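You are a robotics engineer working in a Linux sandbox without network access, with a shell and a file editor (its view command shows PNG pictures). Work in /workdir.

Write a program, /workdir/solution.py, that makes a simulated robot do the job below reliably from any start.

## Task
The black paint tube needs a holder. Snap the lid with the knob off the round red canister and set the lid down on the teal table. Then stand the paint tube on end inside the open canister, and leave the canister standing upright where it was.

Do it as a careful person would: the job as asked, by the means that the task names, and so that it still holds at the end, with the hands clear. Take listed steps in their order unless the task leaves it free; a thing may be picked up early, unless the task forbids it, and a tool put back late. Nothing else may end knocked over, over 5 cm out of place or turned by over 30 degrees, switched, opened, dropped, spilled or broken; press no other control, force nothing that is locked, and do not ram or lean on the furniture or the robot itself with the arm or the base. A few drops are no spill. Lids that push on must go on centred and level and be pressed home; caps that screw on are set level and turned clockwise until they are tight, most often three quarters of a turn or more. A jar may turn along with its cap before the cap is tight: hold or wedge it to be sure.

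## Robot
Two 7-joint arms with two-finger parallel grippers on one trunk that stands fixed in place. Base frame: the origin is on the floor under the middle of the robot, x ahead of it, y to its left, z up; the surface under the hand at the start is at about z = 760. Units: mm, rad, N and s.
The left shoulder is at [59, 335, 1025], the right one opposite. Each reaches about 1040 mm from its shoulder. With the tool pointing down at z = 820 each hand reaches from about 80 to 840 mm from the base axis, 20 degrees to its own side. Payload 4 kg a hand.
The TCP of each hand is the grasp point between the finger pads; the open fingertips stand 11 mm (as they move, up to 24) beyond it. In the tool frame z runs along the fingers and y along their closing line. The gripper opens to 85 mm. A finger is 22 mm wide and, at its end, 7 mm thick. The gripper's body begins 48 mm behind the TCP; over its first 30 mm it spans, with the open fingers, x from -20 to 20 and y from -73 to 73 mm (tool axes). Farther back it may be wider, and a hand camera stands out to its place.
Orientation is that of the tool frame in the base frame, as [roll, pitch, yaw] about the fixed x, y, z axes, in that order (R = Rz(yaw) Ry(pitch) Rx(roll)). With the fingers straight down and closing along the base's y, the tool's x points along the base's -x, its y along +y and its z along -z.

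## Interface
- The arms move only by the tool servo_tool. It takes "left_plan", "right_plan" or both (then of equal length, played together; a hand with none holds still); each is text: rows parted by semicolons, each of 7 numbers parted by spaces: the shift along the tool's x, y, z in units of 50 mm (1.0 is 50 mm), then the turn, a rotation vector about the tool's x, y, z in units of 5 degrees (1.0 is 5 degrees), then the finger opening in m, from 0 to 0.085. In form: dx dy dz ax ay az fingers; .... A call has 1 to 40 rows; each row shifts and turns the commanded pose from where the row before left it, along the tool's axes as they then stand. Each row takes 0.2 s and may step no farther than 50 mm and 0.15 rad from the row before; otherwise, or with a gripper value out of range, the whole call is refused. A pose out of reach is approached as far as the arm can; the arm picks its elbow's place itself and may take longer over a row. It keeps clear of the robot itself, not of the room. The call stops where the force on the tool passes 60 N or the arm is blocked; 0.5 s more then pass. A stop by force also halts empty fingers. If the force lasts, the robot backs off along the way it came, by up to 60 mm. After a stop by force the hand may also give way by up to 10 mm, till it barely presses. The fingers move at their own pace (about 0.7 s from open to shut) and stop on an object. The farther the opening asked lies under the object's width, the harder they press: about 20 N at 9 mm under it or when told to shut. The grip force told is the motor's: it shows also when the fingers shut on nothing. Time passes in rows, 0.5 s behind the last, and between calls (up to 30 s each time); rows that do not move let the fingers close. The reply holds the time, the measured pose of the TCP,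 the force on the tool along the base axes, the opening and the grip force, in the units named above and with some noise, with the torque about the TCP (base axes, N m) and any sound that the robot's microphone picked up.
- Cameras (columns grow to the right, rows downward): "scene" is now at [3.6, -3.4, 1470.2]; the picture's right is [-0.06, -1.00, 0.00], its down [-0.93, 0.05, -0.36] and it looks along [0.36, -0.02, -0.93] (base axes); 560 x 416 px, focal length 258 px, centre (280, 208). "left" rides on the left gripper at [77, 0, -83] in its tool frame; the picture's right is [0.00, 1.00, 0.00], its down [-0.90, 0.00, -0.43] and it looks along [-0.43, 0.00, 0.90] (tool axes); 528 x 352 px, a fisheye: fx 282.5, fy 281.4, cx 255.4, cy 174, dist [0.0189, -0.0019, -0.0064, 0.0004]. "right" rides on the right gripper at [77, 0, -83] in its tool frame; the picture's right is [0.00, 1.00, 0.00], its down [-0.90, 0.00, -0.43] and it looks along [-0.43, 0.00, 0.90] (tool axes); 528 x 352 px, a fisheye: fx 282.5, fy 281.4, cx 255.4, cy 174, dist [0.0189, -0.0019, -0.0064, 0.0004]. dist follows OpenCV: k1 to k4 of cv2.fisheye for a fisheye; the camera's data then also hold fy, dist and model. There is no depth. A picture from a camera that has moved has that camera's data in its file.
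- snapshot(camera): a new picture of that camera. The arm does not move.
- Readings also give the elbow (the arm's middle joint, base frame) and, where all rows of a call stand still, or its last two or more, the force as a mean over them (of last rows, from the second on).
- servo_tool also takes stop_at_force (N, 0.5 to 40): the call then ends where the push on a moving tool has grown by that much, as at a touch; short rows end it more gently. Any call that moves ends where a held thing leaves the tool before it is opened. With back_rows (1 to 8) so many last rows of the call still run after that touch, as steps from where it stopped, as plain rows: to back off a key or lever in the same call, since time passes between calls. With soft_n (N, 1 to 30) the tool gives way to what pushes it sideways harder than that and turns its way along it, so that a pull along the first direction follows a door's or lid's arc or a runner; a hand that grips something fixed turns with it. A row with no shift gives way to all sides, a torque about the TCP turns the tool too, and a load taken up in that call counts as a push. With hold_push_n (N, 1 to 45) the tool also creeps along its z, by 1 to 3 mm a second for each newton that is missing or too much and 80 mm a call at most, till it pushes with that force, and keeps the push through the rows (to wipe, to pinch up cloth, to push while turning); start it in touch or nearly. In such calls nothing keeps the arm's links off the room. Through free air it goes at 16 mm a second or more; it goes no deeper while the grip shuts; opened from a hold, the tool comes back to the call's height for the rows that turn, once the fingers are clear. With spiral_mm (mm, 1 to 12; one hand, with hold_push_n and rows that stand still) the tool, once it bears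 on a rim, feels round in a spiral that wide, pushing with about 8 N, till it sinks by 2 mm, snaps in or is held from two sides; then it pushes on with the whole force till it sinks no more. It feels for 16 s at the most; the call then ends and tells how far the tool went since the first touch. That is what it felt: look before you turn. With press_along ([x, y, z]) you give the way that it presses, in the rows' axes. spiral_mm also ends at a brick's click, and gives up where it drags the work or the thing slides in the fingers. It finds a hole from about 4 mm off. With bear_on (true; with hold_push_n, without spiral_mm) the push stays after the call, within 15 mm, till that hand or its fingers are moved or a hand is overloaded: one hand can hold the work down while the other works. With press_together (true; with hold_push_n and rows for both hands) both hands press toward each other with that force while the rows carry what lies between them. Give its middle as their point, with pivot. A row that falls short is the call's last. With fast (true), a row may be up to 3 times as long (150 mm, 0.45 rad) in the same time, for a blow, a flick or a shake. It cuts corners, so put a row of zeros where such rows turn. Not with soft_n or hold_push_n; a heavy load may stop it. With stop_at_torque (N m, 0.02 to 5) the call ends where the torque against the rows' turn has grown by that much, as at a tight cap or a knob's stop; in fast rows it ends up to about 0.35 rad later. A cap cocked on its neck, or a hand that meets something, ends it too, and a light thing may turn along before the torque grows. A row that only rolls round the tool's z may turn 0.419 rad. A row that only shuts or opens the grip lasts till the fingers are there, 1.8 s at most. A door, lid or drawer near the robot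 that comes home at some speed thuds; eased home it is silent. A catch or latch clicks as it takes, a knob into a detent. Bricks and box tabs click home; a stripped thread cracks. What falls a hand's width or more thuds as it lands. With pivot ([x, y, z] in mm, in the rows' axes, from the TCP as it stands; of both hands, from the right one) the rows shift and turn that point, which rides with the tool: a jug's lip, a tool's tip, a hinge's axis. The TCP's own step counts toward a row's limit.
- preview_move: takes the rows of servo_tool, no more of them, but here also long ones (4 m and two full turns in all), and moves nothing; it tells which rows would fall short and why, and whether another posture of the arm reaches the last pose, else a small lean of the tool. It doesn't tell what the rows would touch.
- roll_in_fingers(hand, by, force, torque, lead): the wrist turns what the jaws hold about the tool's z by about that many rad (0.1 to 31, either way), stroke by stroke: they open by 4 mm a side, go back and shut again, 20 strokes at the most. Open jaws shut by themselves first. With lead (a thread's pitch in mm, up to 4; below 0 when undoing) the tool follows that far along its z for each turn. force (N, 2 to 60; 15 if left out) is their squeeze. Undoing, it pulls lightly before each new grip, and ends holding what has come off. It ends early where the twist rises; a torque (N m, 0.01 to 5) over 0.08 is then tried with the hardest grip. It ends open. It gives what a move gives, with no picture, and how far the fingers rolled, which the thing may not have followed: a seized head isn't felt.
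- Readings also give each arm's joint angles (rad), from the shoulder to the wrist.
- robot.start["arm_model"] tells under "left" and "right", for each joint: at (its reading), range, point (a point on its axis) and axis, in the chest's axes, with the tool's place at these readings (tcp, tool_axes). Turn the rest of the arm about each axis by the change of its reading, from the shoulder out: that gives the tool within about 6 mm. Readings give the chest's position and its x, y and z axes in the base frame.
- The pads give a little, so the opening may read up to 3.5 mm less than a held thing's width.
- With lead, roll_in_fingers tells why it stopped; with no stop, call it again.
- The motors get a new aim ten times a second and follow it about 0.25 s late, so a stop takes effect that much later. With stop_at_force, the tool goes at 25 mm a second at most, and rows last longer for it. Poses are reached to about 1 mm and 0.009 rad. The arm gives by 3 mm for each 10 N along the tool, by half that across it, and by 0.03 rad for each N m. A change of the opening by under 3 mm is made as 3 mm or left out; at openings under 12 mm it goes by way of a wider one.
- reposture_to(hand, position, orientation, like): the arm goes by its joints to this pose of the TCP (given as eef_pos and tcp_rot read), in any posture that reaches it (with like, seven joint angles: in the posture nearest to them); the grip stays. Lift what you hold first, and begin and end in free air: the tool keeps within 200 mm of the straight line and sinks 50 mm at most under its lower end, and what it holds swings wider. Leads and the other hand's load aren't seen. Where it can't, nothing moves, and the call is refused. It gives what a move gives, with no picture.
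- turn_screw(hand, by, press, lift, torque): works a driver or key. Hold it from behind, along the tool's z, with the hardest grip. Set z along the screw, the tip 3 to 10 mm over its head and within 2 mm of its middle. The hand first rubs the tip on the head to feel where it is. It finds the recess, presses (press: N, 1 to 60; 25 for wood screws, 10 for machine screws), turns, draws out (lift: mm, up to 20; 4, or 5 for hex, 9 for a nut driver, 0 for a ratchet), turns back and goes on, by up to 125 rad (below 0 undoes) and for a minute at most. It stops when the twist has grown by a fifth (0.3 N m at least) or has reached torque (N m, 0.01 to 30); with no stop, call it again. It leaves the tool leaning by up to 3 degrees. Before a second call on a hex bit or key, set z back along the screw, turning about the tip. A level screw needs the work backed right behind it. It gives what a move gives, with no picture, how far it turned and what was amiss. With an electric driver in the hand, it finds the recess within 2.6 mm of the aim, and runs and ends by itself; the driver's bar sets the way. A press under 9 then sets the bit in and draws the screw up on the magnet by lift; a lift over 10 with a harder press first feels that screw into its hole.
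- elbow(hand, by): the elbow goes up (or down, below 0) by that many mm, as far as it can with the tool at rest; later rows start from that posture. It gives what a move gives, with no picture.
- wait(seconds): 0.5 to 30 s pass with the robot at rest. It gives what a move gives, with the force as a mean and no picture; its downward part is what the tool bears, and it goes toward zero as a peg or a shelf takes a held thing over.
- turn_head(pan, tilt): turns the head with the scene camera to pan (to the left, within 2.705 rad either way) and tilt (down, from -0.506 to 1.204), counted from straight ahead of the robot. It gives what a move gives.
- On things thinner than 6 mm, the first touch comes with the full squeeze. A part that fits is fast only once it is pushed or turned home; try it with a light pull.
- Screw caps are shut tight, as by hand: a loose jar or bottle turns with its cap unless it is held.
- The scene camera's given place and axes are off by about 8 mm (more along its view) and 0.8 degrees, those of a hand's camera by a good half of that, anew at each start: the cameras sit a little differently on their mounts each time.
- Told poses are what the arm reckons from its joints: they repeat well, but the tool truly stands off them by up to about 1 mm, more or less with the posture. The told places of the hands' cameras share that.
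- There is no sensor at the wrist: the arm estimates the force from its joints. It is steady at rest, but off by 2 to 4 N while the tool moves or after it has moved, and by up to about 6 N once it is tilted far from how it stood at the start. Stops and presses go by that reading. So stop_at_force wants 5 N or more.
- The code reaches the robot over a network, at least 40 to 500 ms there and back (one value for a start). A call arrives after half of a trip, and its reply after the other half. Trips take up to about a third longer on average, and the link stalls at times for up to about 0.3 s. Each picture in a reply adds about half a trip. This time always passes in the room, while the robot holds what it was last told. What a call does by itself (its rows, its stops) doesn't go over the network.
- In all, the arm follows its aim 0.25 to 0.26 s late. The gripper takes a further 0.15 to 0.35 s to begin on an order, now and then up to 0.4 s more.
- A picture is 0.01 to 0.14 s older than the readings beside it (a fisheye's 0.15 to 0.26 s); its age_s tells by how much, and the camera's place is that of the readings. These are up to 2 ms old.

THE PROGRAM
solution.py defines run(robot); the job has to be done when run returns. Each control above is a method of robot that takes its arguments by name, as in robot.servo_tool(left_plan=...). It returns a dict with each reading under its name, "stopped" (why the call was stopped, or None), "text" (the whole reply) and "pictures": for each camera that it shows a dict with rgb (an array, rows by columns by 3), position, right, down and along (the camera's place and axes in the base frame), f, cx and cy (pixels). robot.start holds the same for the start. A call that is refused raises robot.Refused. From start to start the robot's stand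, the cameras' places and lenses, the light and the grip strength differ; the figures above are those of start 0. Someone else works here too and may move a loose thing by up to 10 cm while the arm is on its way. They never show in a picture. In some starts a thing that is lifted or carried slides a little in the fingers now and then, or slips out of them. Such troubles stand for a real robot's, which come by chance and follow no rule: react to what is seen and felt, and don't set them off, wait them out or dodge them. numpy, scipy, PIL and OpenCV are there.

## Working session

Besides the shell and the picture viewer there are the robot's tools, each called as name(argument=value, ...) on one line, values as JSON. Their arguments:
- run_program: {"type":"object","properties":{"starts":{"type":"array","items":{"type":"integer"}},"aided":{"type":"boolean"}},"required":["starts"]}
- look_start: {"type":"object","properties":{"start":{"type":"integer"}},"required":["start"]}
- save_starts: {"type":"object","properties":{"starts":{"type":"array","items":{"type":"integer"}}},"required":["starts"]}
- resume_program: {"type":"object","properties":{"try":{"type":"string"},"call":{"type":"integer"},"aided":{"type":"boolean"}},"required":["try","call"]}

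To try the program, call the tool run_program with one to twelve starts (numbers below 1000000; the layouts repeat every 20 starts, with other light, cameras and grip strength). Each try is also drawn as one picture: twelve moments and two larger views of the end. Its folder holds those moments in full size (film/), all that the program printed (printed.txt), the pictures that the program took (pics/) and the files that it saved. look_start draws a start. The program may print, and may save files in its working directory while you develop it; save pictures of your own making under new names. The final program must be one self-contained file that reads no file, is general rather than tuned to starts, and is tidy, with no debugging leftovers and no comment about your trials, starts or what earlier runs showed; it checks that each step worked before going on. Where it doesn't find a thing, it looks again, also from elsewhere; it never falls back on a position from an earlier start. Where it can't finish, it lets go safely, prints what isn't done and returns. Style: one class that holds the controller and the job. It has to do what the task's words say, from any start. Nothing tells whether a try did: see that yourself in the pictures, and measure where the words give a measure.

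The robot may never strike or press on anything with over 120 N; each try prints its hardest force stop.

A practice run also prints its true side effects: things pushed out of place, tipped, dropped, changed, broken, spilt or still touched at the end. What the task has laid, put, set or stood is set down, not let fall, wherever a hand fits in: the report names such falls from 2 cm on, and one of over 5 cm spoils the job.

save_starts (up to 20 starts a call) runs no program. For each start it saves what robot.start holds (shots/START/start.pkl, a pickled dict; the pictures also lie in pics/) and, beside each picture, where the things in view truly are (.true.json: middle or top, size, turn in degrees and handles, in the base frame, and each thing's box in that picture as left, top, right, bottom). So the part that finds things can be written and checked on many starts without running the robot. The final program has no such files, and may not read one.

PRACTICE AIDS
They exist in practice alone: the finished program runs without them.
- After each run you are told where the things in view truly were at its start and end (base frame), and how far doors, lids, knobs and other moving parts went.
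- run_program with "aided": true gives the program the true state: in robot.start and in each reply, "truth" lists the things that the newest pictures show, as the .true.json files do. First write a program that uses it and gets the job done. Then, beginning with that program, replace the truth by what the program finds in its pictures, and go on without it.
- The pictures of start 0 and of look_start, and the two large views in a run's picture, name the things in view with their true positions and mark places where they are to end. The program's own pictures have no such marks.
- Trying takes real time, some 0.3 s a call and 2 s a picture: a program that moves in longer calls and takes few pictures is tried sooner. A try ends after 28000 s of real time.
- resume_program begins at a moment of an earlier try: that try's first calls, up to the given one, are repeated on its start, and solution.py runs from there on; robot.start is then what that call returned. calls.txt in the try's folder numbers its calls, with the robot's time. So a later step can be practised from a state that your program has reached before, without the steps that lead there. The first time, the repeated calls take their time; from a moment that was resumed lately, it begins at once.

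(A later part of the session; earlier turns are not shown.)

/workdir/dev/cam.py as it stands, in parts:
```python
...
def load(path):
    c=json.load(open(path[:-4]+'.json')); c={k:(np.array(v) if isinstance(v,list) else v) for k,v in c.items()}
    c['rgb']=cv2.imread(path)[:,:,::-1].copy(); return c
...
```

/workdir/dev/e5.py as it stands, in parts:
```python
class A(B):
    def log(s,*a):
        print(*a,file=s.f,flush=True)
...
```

View /workdir/v/m.png

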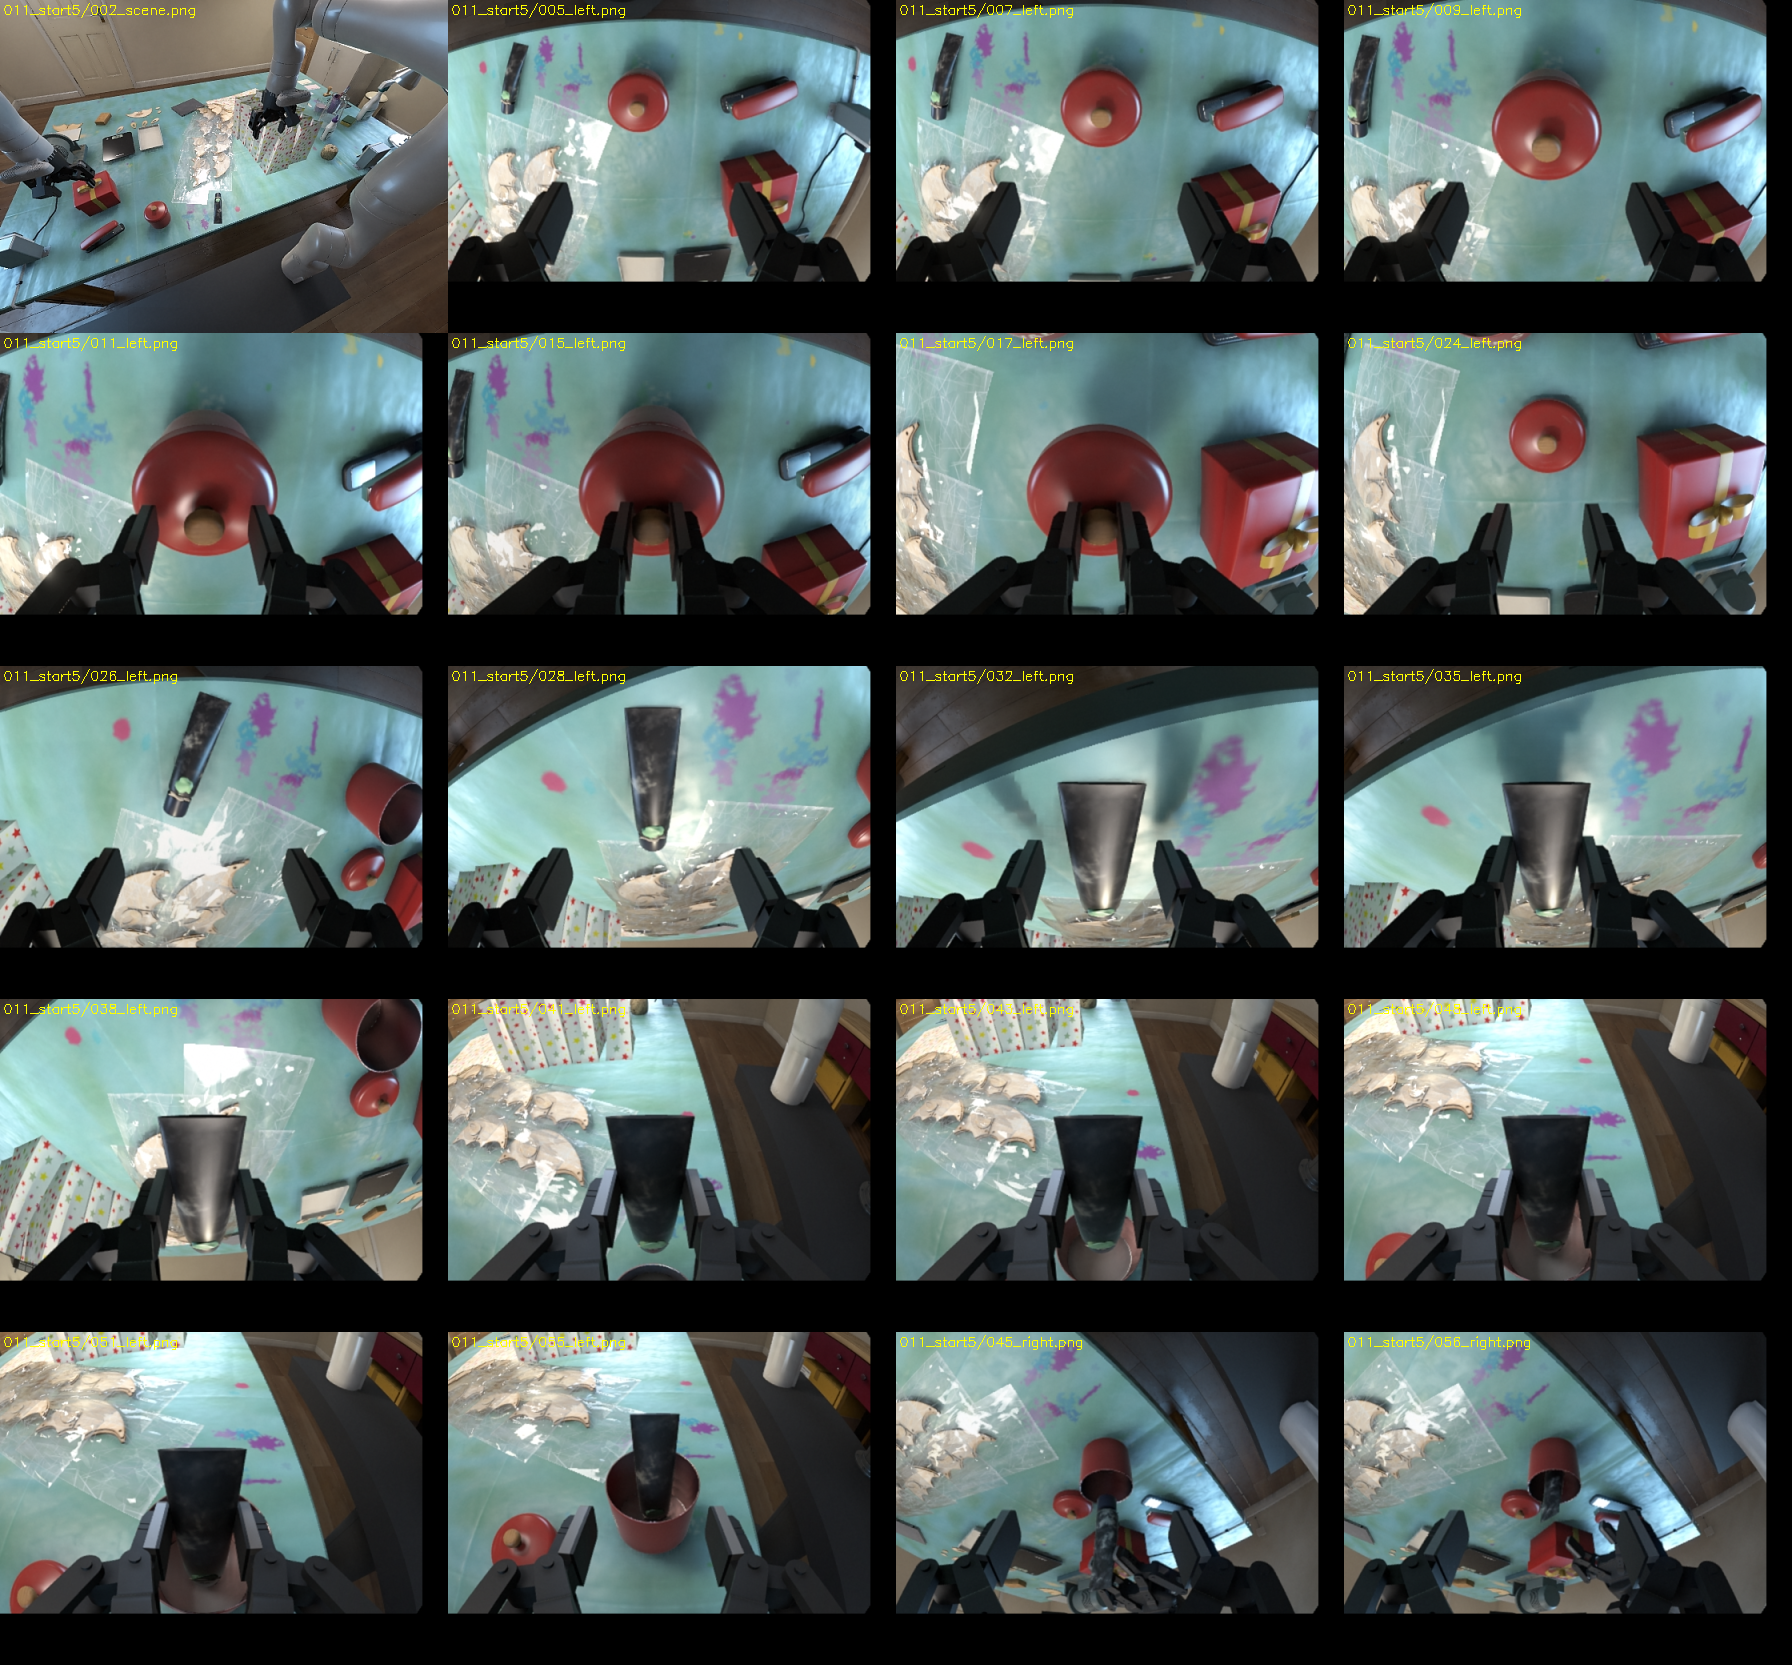

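```bash
cd /workdir && cat > dev/vis.py <<'EOF'
import numpy as np, cv2
from scipy.optimize import least_squares
from scipy.spatial.transform import Rotation
UP=np.array([0.,0.,1.])
def unit(v):
    v=np.asarray(v,float); return v/np.linalg.norm(v,axis=-1,keepdims=True)
def frame(z,x):
    z=unit(z); x=np.asarray(x,float); x=unit(x-z*(x@z)); return np.column_stack([x,np.cross(z,x),z])
def project(view,points):
    x,y,z=np.moveaxis((points-view['position'])@view['axes'],-1,0)
    if view.get('model')=='fisheye':
        r=np.hypot(x,y)+1e-9; t=np.arctan2(r,z)
        s=t*np.polyval([*view['dist'][::-1],1.0],t*t)/r
    else: s=1/np.maximum(z,1e-3)
    return np.stack([view['cx']+view['f']*x*s,view['cy']+view.get('fy',view['f'])*y*s],-1)
def sample(image,uv,border=0):
    uv=uv.astype(np.float32)
    return cv2.remap(image,uv[...,0],uv[...,1],cv2.INTER_LINEAR,borderValue=border)
def outline(view,cloud,count):
    rays=cloud-view['position']
    rays=rays@frame(rays.mean(0),view['axes'][:,0])
    flat=(rays[:,:2]/rays[:,2:]).astype(np.float32)
    hull=cv2.convexHull(flat,returnPoints=False)[:,0]
    hull=np.append(hull,hull[0])
    run=np.append(0,np.cumsum(np.linalg.norm(np.diff(flat[hull],axis=0),axis=1)))
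    at=np.interp((np.arange(count)+.5)*run[-1]/count,run,np.arange(len(hull)))
    side=at.astype(int)
    w=np.zeros((count,len(cloud)))
    w[np.arange(count),hull[side]]=1-(at-side)
    w[np.arange(count),hull[side+1]]=at-side
    uv=project(view,w@cloud)
    t=unit(project(view,w@cloud+0.01*(cloud[hull[side+1]]-cloud[hull[side]]))-uv)
    n=np.column_stack([t[:,1],-t[:,0]])
    return w,uv,n
def fit(view,feature,shape,guess,reach=(12,6,3,3),least=0.05,count=120,clear=None,prior=None,dbg=None,tol=1.5):
    x=np.array(guess,float); clear=view['clear'] if clear is None else clear
    for r in reach:
        parts=[outline(view,c,count) for c in shape(x)]
        uv=np.vstack([p[1] for p in parts]); n=np.vstack([p[2] for p in parts])
        steps=np.arange(-r-1.5,r+1.6,0.5)
        lines=uv[:,None]+steps[:,None]*n[:,None]
        prof=sample(feature,lines)
        ok=sample(clear,lines)>0.99
        fall=(prof[:,:-6]-prof[:,6:])*(ok[:,:-6]&ok[:,6:])
        seen=ok[:,len(steps)//2]
        peak=fall.max(1,keepdims=True)
        near=np.abs(np.arange(fall.shape[1])-fall.argmax(1)[:,None])<=4
        wt=np.maximum(fall-0.6*peak,0)*near+1e-12
        off=(wt*steps[3:-3]).sum(1)/wt.sum(1)
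        edge=uv+off[:,None]*n
        use=seen&(peak[:,0]>least)
        if use.sum()<10: return x,0.0,0.0
        def miss(x):
            q=np.vstack([project(view,p[0]@c) for p,c in zip(parts,shape(x))])
            e=((q-edge)*n).sum(1)[use]
            return e if prior is None else np.r_[e,prior(x)]
        res=least_squares(miss,x,loss='cauchy',f_scale=max(1.0,r/3),max_nfev=20)
        x=res.x
    e=res.fun[:use.sum()]
    if dbg is not None: dbg.update(uv=uv,edge=edge,use=use,seen=seen,e=e,peak=peak)
    return x,(np.abs(e)<tol).sum()/seen.sum(),seen.mean()
def rings(profile,n=36):
    a=np.linspace(0,2*np.pi,n,endpoint=False)
    return np.vstack([np.column_stack([p[1]*np.cos(a),p[-1]*np.sin(a),np.full(n,p[0])]) for p in profile])
def box(xs,ys,zs):
    return np.array([[x,y,z] for x in xs for y in ys for z in zs],float)
def redness(rgb):
    c=cv2.GaussianBlur(rgb.astype(np.float32),(0,0),0.7)
    return (c[...,0]-c[...,1])/(c[...,0]+c[...,1]+30)
def darkness(rgb):
    c=cv2.GaussianBlur(rgb.astype(np.float32),(0,0),0.7)
    return -np.log(np.maximum(c[...,0],c[...,1])+30)
EOF
cat > dev/off.py <<'EOF'
import numpy as np, cv2, json, pickle, glob, os, sys
sys.path.insert(0,'/workdir/dev')
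from vis import *
import cam
np.set_printoptions(precision=1,suppress=True,linewidth=170)
def mount(start,h='left'):
    D=pickle.load(open(f'/workdir/shots/{start}/start.pkl','rb')); c=D['pictures'][h]
    R=Rotation.from_euler('xyz',D[h+'_tcp_rot']).as_matrix(); A=np.column_stack([c['right'],c['down'],c['along']])
    return R.T@(np.array(c['position'])-D[h+'_eef_pos']),R.T@A
def view(path,start,h='left'):
    c=cam.load(path); c['axes']=np.column_stack([c['right'],c['down'],c['along']])
    if h!='scene':
        t,A=mount(start,h); c['R']=c['axes']@A.T; c['p']=c['position']-c['R']@t
    c['clear']=np.ones(c['rgb'].shape[:2],np.float32); c['clear'][:2]=0; c['clear'][-2:]=0; c['clear'][:,:2]=0; c['clear'][:,-2:]=0
    return c
def draw(v,d,sc=2):
    im=cv2.resize(v['rgb'][:,:,::-1],None,fx=sc,fy=sc,interpolation=cv2.INTER_CUBIC)
    if 'uv' in d:
      for u,e,k,s in zip(d['uv'],d['edge'],d['use'],d['seen']):
        if s: cv2.circle(im,tuple(np.round((u+.5)*sc-.5).astype(int).tolist()),1,(0,255,255),-1)
        if k: cv2.circle(im,tuple(np.round((e+.5)*sc-.5).astype(int).tolist()),1,(255,0,255),-1)
    return im
def truths(run):
    out={}
    pics=sorted(p for p in glob.glob(run+'/pics/*.png') if not os.path.basename(p).startswith('000'))
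    for i,p in enumerate(pics):
        r=pickle.load(open(f'{run}/{i+1}.pkl','rb')); out[os.path.basename(p)]=r
    return out
EOF
python3 - <<'EOF'
import sys; sys.path.insert(0,'/workdir/dev')
from off import *
T=truths('runs/011_start5'); r=T['005_left.png']; print(r.keys()); print([t for t in r.get('truth',[]) if t['name'] in('lid','paint tube')])
for s in range(0,40,4): print(s,mount(s)[0],np.round(mount(s)[1][:,2],3))
zs=set()
for s in range(40):
    for t in json.load(open(f'shots/{s}/pics/000_scene.true.json'))['things']:
        if t['name']=='canister': zs.add(tuple(t['centre']))
print(zs)
EOF
```

```text
dict_keys(['stopped', 'text', 'taken', 'truth', 'pictures'])
[{'name': 'paint tube', 'centre': [379.0, -140.0, 775.0], 'size': [139.0, 37.0, 32.0], 'yaw': 160.0, 'tilt': 1, 'foot_top_z': [758.0, 793.0]}, {'name': 'lid', 'centre': [420.0, 110.0, 848.0], 'size': [91.0, 91.0, 44.0], 'yaw': 90.0, 'tilt': 0, 'foot_top_z': [826.0, 870.0], 'handles': [[420.0, 110.0, 865.0]]}]
0 [ 76.6   0.8 -83.7] [-0.4 -0.   0.9]
4 [ 77.6  -0.5 -83.7] [-0.4 -0.   0.9]
8 [ 76.4  -0.7 -83.7] [-0.4  0.   0.9]
12 [ 76.8  -0.7 -83.6] [-0.4  0.   0.9]
16 [ 77.8   0.  -83.9] [-0.4 -0.   0.9]
20 [ 75.8  -0.  -84.1] [-0.4  0.   0.9]
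24 [ 77.4  -0.8 -83.8] [-0.4 -0.   0.9]
28 [ 76.6   0.3 -83.7] [-0.4 -0.   0.9]
32 [ 75.7   0.2 -84. ] [-0.4  0.   0.9]
36 [ 76.6  -0.8 -83.9] [-0.4  0.   0.9]
{(370.0, 110.0, 800.0), (320.0, 110.0, 800.0), (370.0, 60.0, 800.0), (420.0, 110.0, 800.0)}
```

```bash
cd /workdir && cat > dev/t1.py <<'EOF'
from off import *
LID=[(0,45.5),(10,45.5),(13,43.5),(26,6),(32,6),(34,9),(38,10),(42,9),(44,5)]
CLOSED=np.vstack([rings([(0,43)]),rings([(z+66,r) for z,r in LID[:3]])])
def pads(gap=85):
    return [box((-11,11),(s*gap/2,s*(gap/2+7)),(-26,11)) for s in(-1,1)]
def links(gap=85):
    return [np.vstack([box((-11,13),(s*(gap/2+6),s*(gap/2+12)),(2,)),box((-11,20),(s*(gap/2-8),s*73),(-28,-40))]) for s in(-1,1)]
def mask(v,clouds,grow=3):
    m=v['clear'].copy()
    for c in clouds:
        uv=outline(v,c@v['R'].T+v['p'],60)[1]
        cv2.fillConvexPoly(m,np.round(uv).astype(np.int32),0)
    return cv2.erode(m,np.ones((2*grow+1,)*2))
def calib(v,dbg=None,feat=None):
    f=darkness(v['rgb']) if feat is None else feat
    shape=lambda x:[(c-x)@v['R'].T+v['p'] for c in pads()]
    x=np.zeros(3)
    for reach in((24,),(12,),(6,),(3,),(3,)):
        w=dict(v,position=v['position']+v['R']@x)
        tips=project(w,np.array([[-11,s*42.5,-16] for s in(-1,1)])@v['R'].T+v['p'])
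        clear=v['clear'].copy()
        for s in(-1,1):
            c=np.vstack([box((-8,16),(s*46,s*60),(3,)),box((-8,20),(s*46,s*80),(-30,))])
            cv2.fillConvexPoly(clear,np.round(outline(w,c@v['R'].T+v['p'],60)[1]).astype(np.int32),0)
        clear[int(tips[:,1].min()):]=0
        x,q,seen=fit(v,f,shape,x,reach=reach,least=0.2,clear=clear,dbg=dbg,count=100)
    return x,q
if __name__=='__main__':
  ims=[]
  for s in range(5,13):
    run=f'runs/011_start{s}'; T=truths(run); names=list(T)
    true=[t for t in T[names[1]]['truth'] if t['name']=='lid'][0]['centre']
    ds=[]
    for k in (1,2,3,8,9):
        v=view(f'{run}/pics/{names[k]}',s); d={}
        x,q=calib(v,d); ds.append(x); print(s,names[k],x,round(q,2),end=' | ')
        if k==2: ims.append(draw(v,d)[400:680,150:900])
    print()
    dl=np.median(ds,0)
    for k in (1,2,3):
        v=view(f'{run}/pics/{names[k]}',s); o=[]
        for dd in (0*dl,dl):
            w=dict(v,position=v['position']+v['R']@dd)
            x,q,seen=fit(w,redness(v['rgb']),lambda x:[CLOSED+x],[true[0],true[1],760],least=0.1)
            o+=[x-[true[0],true[1],760],round(q,2)]
        print('    ',*o,end='')
    print()
  cv2.imwrite('v/m.png',np.vstack([np.hstack(ims[i:i+2]) for i in range(0,8,2)]))
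EOF
cd /workdir && PYTHONPATH=dev python3 dev/t1.py | sed 's/_left.png//g'
```

```text
Traceback (most recent call last):
  File "/workdir/dev/t1.py", line 1, in <module>
    from off import *
  File "/workdir/dev/off.py", line 1, in <module>
    import numpy as np, cv2, json, pickle, glob, os, sys
ModuleNotFoundError: No module named 'cv2'
```

View /workdir/v/m.png

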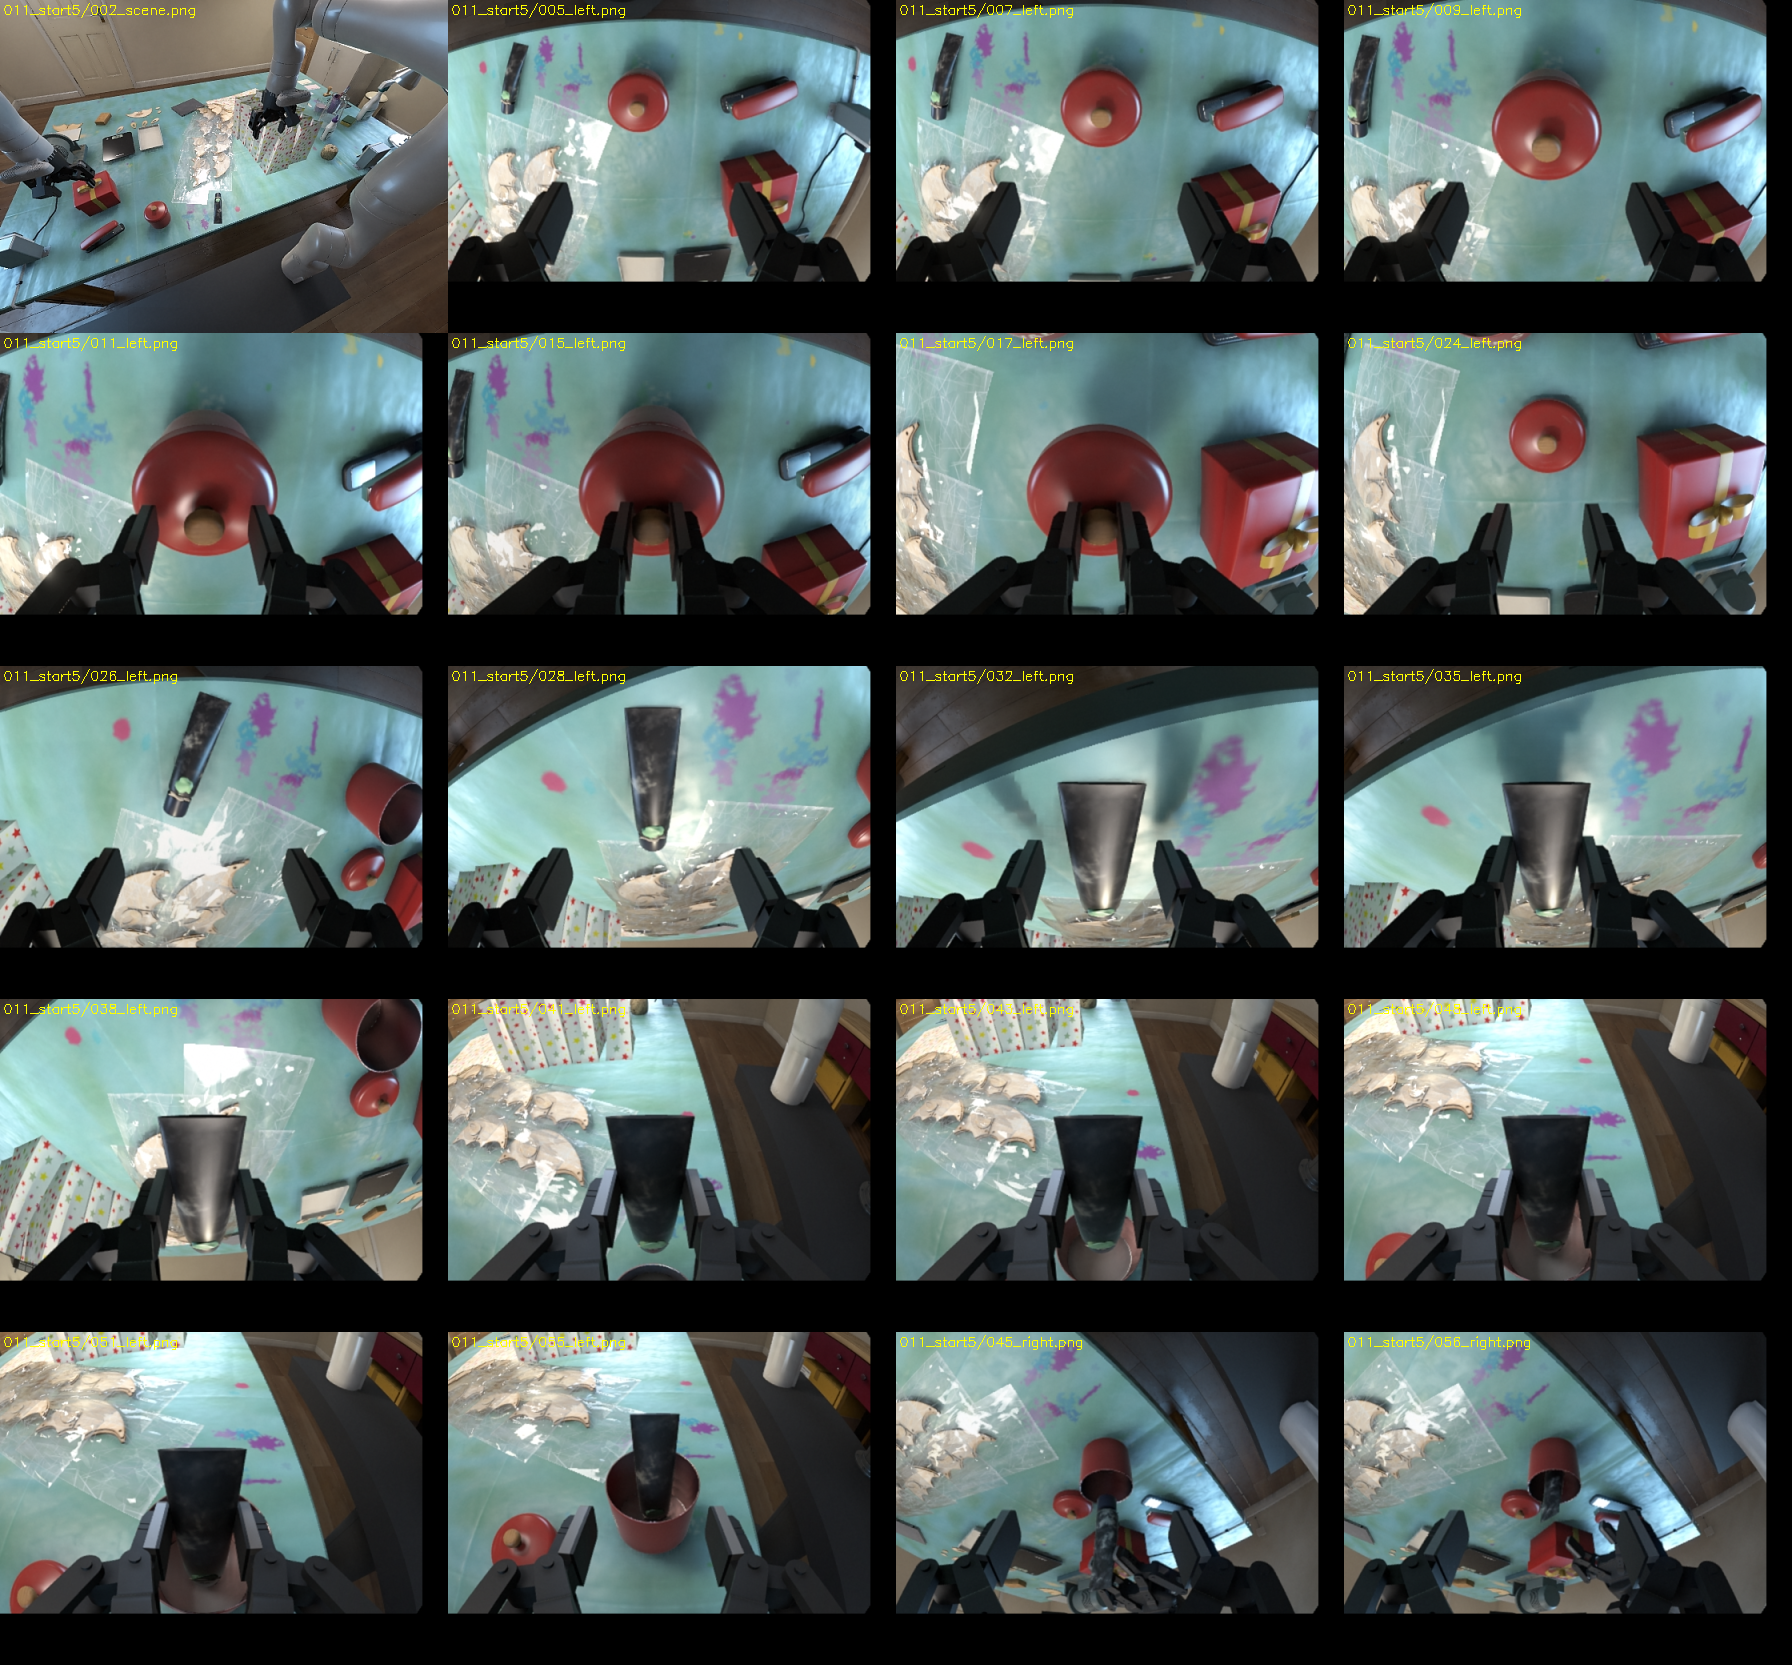

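```bash
cd /workdir && python3 dev/t1.py | sed 's/_left.png//g'
```

```text
5 005 [-2.   0.6  7.5] 0.79 | 5 007 [-2.   0.7  7.4] 0.82 | 5 009 [-1.9  0.6  7.6] 0.8 | 5 026 [-1.9  0.7  7.7] 0.8 | 5 028 [-1.9  0.7  7.6] 0.79 | 
     [ 11.2  -6.  -18.1] 0.64 [ 13.2  -5.4 -25.7] 0.65     [ 0.7 -0.5  8.6] 0.84 [2.6 0.2 1. ] 0.84     [ 0.2 -0.4  9.7] 0.88 [2.1 0.2 2.1] 0.88
6 005 [-2.7 -0.6 -1.6] 0.8 | 6 007 [-2.6 -0.5 -1.6] 0.83 | 6 009 [-2.7 -0.6 -1.6] 0.8 | 6 026 [-2.7 -0.5 -1.6] 0.8 | 6 028 [-2.6 -0.5 -1.6] 0.8 | 
     [-1.   0.1 -2.9] 1.0 [ 1.7 -0.4 -1.4] 1.0     [-0.6  0.3 -2.3] 0.83 [ 2.1 -0.2 -0.7] 0.83     [-0.9  0.5 -0.3] 0.88 [1.8 0.  1.2] 0.87
7 005 [-4.   0.5  7.2] 0.78 | 7 007 [-4.1  0.5  7.2] 0.85 | 7 009 [-4.   0.5  7.2] 0.79 | 7 026 [-3.6  0.5  6.6] 0.8 | 7 028 [-3.6  0.5  6.5] 0.8 | 
     [-3.1 -0.4  6.6] 1.0 [ 0.9  0.2 -0.6] 1.0     [-2.2 -0.5  8.5] 0.82 [ 1.8 -0.   1.3] 0.82     [-3.7 -1.5  9.2] 0.88 [ 0.3 -1.   2. ] 0.88
8 004 [ 0.1 -0.9  2.2] 0.8 | 8 006 [-0.1 -0.9  1.9] 0.81 | 8 008 [ 0.1 -0.9  2.1] 0.8 | 8 025 [ 0.1 -0.9  2.1] 0.8 | 8 028 [ 0.2 -0.9  2.2] 0.8 | 
     [1.1 2.6 0.3] 0.93 [ 1.   1.7 -1.8] 0.93     [1.9 2.7 3.5] 0.88 [1.8 1.8 1.3] 0.88     [0.7 1.5 4.5] 0.81 [0.6 0.6 2.3] 0.81
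9 004 [ 7.   0.7 -9.1] 0.81 | 9 006 [ 7.   0.6 -8.8] 0.81 | 9 008 [ 7.1  0.6 -8.8] 0.81 | 9 025 [ 7.   0.6 -8.7] 0.78 | 9 028 [ 7.   0.6 -8.7] 0.81 | 
     [ 24.   -4.9 -40.8] 0.68 [ 17.   -4.3 -32.1] 0.68     [ 9.9  0.1 -8.2] 0.87 [2.9 0.8 0.6] 0.88     [ 8.7 -0.2 -7.1] 0.92 [1.7 0.4 1.6] 0.92
10 004 [-0.5 -2.7  7.2] 0.79 | 10 006 [-0.7 -2.6  6.8] 0.79 | 10 009 [-0.6 -2.7  7. ] 0.78 | 10 026 [-0.5 -2.7  6.8] 0.79 | 10 028 [-0.6 -2.6  6.5] 0.82 | 
     [-1.7  2.9  6.6] 1.0 [-1.2  0.3 -0.2] 1.0     [-0.9  2.5  8.4] 0.84 [-0.4 -0.2  1.6] 0.84     [-0.1  2.9  9.8] 0.87 [0.5 0.3 3. ] 0.88
11 004 [-3.  -3.6  3.9] 0.79 | 11 006 [-3.1 -3.5  3.8] 0.86 | 11 009 [-3.  -3.6  4. ] 0.79 | 11 025 [-2.7 -3.6  3.5] 0.78 | 11 028 [-2.6 -3.6  3.5] 0.78 | 
     [-2.7  2.7  3.9] 1.0 [ 0.3 -0.8  0. ] 1.0     [-1.3  3.5  6.1] 0.86 [ 1.6 -0.1  2.3] 0.86     [-1.1  4.   6.7] 0.91 [1.9 0.4 2.9] 0.89
12 005 [-4.6  4.4  3. ] 0.78 | 12 007 [-4.7  4.3  3.2] 0.8 | 12 009 [-4.7  4.3  3.3] 0.81 | 12 026 [-4.6  4.3  3.3] 0.8 | 12 029 [-4.4  4.4  3.3] 0.8 | 
     [-3.4 -3.9  1.9] 0.84 [ 1.2  0.4 -1.4] 0.84     [-3.  -3.9  3.5] 0.83 [1.6 0.4 0.2] 0.82     [-3.  -4.2  5.5] 0.82 [1.6 0.1 2.2] 0.82
```

View /workdir/v/m.png

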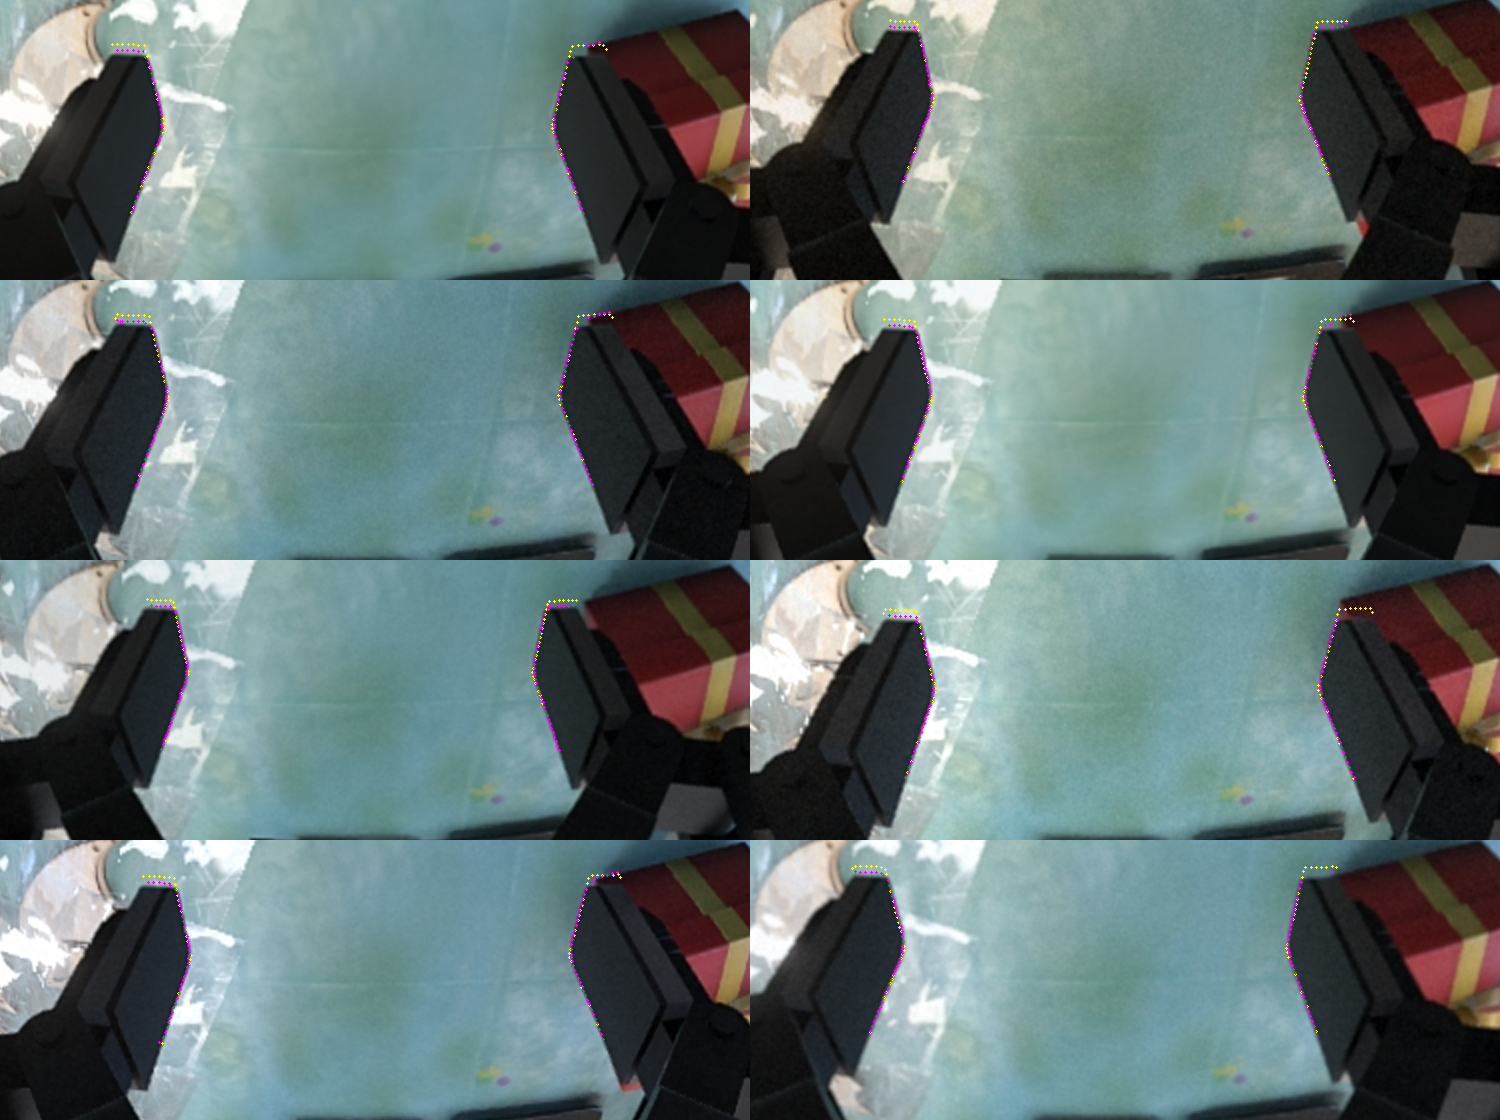

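```bash
cd /workdir && cat > dev/t2.py <<'EOF'
from off import *
import t1
np.set_printoptions(precision=2)
# free pad half width and camera roll
for s in range(5,13):
    run=f'runs/011_start{s}'; T=truths(run); names=list(T)
    v=view(f'{run}/pics/{names[9]}',s); x,q=t1.calib(v)
    f=darkness(v['rgb'])
    w=dict(v,position=v['position']+v['R']@x)
    tips=project(w,np.array([[-11,k*42.5,-22] for k in(-1,1)])@v['R'].T+v['p'])
    clear=v['clear'].copy()
    for k in(-1,1):
        c=np.vstack([box((-8,16),(k*46,k*60),(1,)),box((-8,20),(k*46,k*80),(-30,))])
        cv2.fillConvexPoly(clear,np.round(outline(w,c@v['R'].T+v['p'],60)[1]).astype(np.int32),0)
    clear[int(tips[:,1].min()):]=0
    shape=lambda y:[(box((-y[3],y[3]),(k*42.5,k*(42.5+y[4])),(-26,11))-y[:3])@v['R'].T+v['p'] for k in(-1,1)]
    y,q,_=fit(v,f,shape,[*x,10,7],reach=(8,5,3,3),least=0.2,clear=clear,count=160)
    true=[t for t in T[names[1]]['truth'] if t['name']=='lid'][0]['centre']
    o=[]
    for k in (2,3):
        u=view(f'{run}/pics/{names[k]}',s); u['position']=u['position']+u['R']@y[:3]
        d={}
        z,qq,seen=fit(u,redness(u['rgb']),lambda x:[t1.rings([(66,45.5),(76,45.5),(79,43.5)])+x],[true[0],true[1],760],least=0.1,dbg=d,reach=(6,3,3))
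        o+=[z-[true[0],true[1],760],round(qq,2)]
    print(s,x,y,round(q,2),*o)
EOF
python3 dev/t2.py
python3 - <<'EOF'
import cv2,numpy as np
a=[cv2.imread(f'/workdir/runs/011_start{s}/pics/{n}_left.png') for s,n in((5,'007'),(5,'009'),(9,'004'))]
b=cv2.imread('/workdir/runs/011_start5/pics/028_left.png')
cv2.imwrite('/workdir/v/m.png',np.hstack([cv2.resize(i[40:240,170:350],None,fx=2.5,fy=2.5,interpolation=cv2.INTER_CUBIC) for i in (a[1],a[2],b)]))
EOF
```

```text
5 [-1.93  0.65  7.57] [-0.6   0.63  7.32  9.53  7.84] 0.97 [1.54 0.14 0.87] 1.0 [1.61 0.23 1.58] 0.84
6 [-2.61 -0.54 -1.59] [-1.41 -0.56 -1.95  9.61  7.38] 0.99 [ 0.99 -0.27 -0.61] 1.0 [1.39 0.02 0.7 ] 0.9
7 [-3.58  0.5   6.49] [-2.26  0.5   6.33  9.58  7.95] 0.98 [ 0.11 -0.04  2.11] 1.0 [-0.77 -1.04  2.23] 0.94
8 [ 0.19 -0.86  2.17] [ 1.39 -0.86  1.77  9.61  7.96] 1.0 [1.1  1.83 0.82] 1.0 [0.5  0.65 1.5 ] 0.87
9 [ 7.01  0.63 -8.69] [ 8.17  0.63 -9.1   9.6   7.03] 0.99 [ 2.41  0.78 -0.08] 1.0 [1.89 0.46 0.55] 0.85
10 [-0.59 -2.61  6.53] [ 0.85 -2.62  6.43  9.52  7.54] 1.0 [-1.32 -0.11  1.33] 0.98 [0.05 0.35 2.41] 0.82
11 [-2.6  -3.57  3.48] [-1.39 -3.58  3.15  9.59  7.58] 0.99 [ 0.29 -0.13  2.64] 1.0 [1.26 0.5  2.59] 0.89
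12 [-4.43  4.39  3.32] [-3.21  4.38  2.95  9.6   7.67] 0.99 [0.26 0.45 0.55] 1.0 [0.91 0.14 1.87] 0.84
```

View /workdir/v/m.png

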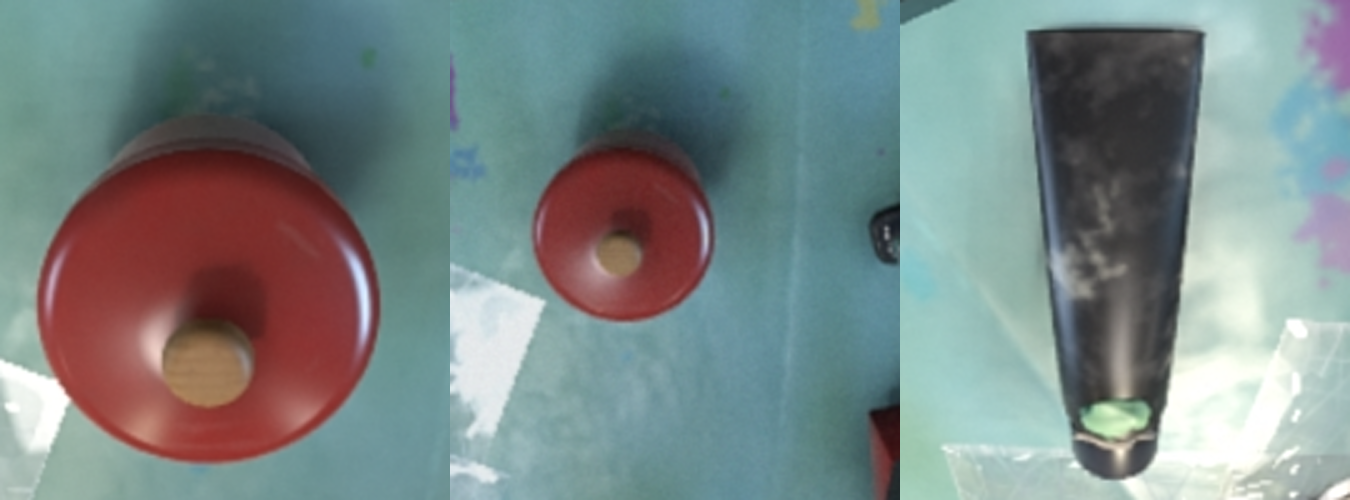

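```bash
cd /workdir && cat >> dev/off.py <<'EOF'
def pads(gap=85):
    return [box((-9.6,9.6),(s*gap/2,s*(gap/2+7.6)),(-26,11)) for s in(-1,1)]
def blank(v,m,clouds):
    for c in clouds: cv2.fillConvexPoly(m,np.round(outline(v,c@v['R'].T+v['p'],60)[1]).astype(np.int32),0)
def calib(v,dbg=None):
    f=darkness(v['rgb'])
    shape=lambda x:[(c-x)@v['R'].T+v['p'] for c in pads()]
    x=np.zeros(3)
    for reach in(24,12,6,3,3):
        clear=v['clear'].copy()
        blank(v,clear,[np.vstack([box((-8,16),(s*46,s*60),(2,)),box((-8,20),(s*46,s*80),(-30,))])-x for s in(-1,1)]+[box((-25,15),(-60,60),(-20,-35))-x])
        x,q,seen=fit(v,f,shape,x,reach=(reach,),least=0.2,clear=clear,dbg=dbg,count=100)
    return x,q
def hand(gap):
    tip=11+12.5*np.sqrt(max(0,1-(gap/85)**2)); g=gap/2
    return [np.vstack([box((-12,12),(s*(g-1.5),s*(g+9)),(tip+2,tip-38)),box((-12,14),(s*(g+16),),(tip-10,)),box((-12,20),(s*(g+25),),(-35,))]) for s in(-1,1)]+[box((-12,20),(s*(g+5),s*80),(tip-32,-48)) for s in(-1,1)]
_C={}
def cview(run,name,s,gap=85,h='left'):
    if (s,h) not in _C:
        _C[s,h]=calib(view(f'/workdir/shots/{s}/pics/000_{h}.png',s,h))[0] if h=='right' else calib(view(sorted(glob.glob(run+'/pics/0[0-9][1-9]_left.png'))[1],s))[0]
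    v=view(f'{run}/pics/{name}',s,h); v['position']=v['position']+v['R']@_C[s,h]
    blank(v,v['clear'],hand(gap)); return v
def thing(r,n): return [t for t in r['truth'] if t['name']==n][0]
EOF
cat > dev/t3.py <<'EOF'
from off import *
np.set_printoptions(precision=1)
def tube(p): return rings([(-69.5,1,p[0]),(-10,p[1],p[2]),(p[7],p[3],p[4]),(p[6],p[5],p[5])],24)
ims=[]
P0=np.array([18.5,9,17,16,16,14,69.5,48])
for s in range(5,13):
    run=f'runs/011_start{s}'; T=truths(run); names=list(T)
    t=thing(T[names[1]],'paint tube'); print(s,_C if 0 else '',end='')
    for k,gap in((8,85),(9,85),(10,60)):
        v=cview(run,names[k],s,gap); d={}
        def shape(x):
            h=np.radians(x[3]); R=frame([np.cos(h),np.sin(h),0.017],UP)
            return [tube(x[4:])@R.T+x[:3]]
        x0=np.r_[t['centre'],t['yaw']-180,P0]
        x,q,seen=fit(v,darkness(v['rgb']),shape,x0,least=0.15,dbg=d,reach=(6,3,3),prior=lambda x:(x-x0)*np.r_[.3,.3,3,.3,[.3]*6,3,.3])
        print('  ',(x-x0)[:4],x[4:],round(q,2))
        if s in(5,9): 
            im=draw(v,d); im[cv2.resize(v['clear'],None,fx=2,fy=2)<.5]+=30; ims.append(im[20:704,250:800])
cv2.imwrite('v/m.png',np.vstack([np.hstack(ims[i:i+3]) for i in range(0,6,3)]))
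EOF
python3 dev/t3.py
```

```text
5    [ 0.5 -1.5 -0.   0. ] [16.7  9.  17.1 15.8 14.5 13.1 66.8 47.9] 0.94
   [-1.3  1.1 -0.2 -0.3] [16.5  9.  16.5 15.9 14.6 12.1 69.4 48. ] 0.83
   [-1.3  1.2 -0.1 -0.1] [14.6  9.5 15.7 12.7 15.2 13.3 69.5 47.1] 0.72
6    [ 0.8 -0.6 -0.   0.1] [16.4  9.  17.  15.7 14.5 13.1 66.7 47.7] 0.92
   [ 0.5  1.2 -0.1 -0. ] [16.6  9.  16.6 16.  14.6 12.2 69.4 47.8] 0.84
   [11.5 -2.5  0.   0.2] [15.   8.9 15.9 12.9 14.6 12.  69.5 47.1] 0.72
7    [ 1.  -2.5 -0.  -0.3] [16.7  9.  17.  16.  14.5 13.1 67.1 47.9] 0.92
   [-0.7  0.2 -0.1 -1. ] [16.5  9.  16.5 15.9 14.7 12.3 69.4 47.7] 0.85
   [-1.7  1.8 -0.  -0.3] [14.6  9.5 15.6 13.6 15.  13.4 69.5 47.3] 0.72
8    [ 2.2  1.3 -0.   0.6] [16.4  9.  17.1 15.7 14.4 13.  66.9 47.8] 0.92
   [ 0.3  2.6 -0.1  0.1] [16.5  9.  16.6 15.8 14.8 12.9 69.5 47.4] 0.83
   [-3.   2.   0.   0.4] [15.   9.4 15.9 14.3 15.3 14.5 69.5 47.3] 0.73
9    [ 1.5 -0.5 -0.1  0.4] [16.5  9.  17.1 15.8 14.7 12.8 69.  48.1] 0.91
   [-1.1  1.  -0.1  0.1] [16.5  9.  16.6 15.8 14.7 12.6 69.5 47.5] 0.82
   [-0.3  0.8  0.   0.2] [15.   9.5 15.9 13.5 15.  15.  69.5 47.4] 0.72
10    [-1.4 -1.2 -0.  -0.2] [16.8  9.  17.1 15.7 14.6 13.1 67.5 47.8] 0.92
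   [-2.1  0.  -0.1 -0.4] [16.6  9.  16.5 16.9 14.5 11.7 69.4 48.6] 0.82
   [ 0.2 -0.9 -0.  -0. ] [14.7  9.7 15.6 15.3 14.4 11.8 69.5 47.6] 0.7
11    [ 1.5 -1.5 -0.   0.1] [16.5  9.  17.2 15.9 14.5 13.2 67.1 47.8] 0.93
   [-0.5  0.3 -0.  -0.4] [16.7  9.  16.8 15.6 15.1 13.3 69.5 46.6] 0.83
   [ 2.7 -1.1  0.   0.2] [15.   9.5 16.  14.7 15.  13.7 69.5 47.4] 0.72
12    [ 0.6  0.2 -0.   0.1] [16.4  9.  17.1 16.  14.5 13.  67.5 47.9] 0.92
   [-0.6  0.5 -0.1 -0.4] [16.5  9.  16.6 15.8 14.6 11.9 69.4 48. ] 0.83
   [ 1.1 -0.3  0.  -0.4] [15.  10.1 15.8 13.3 14.9 14.1 69.5 47.7] 0.71
```

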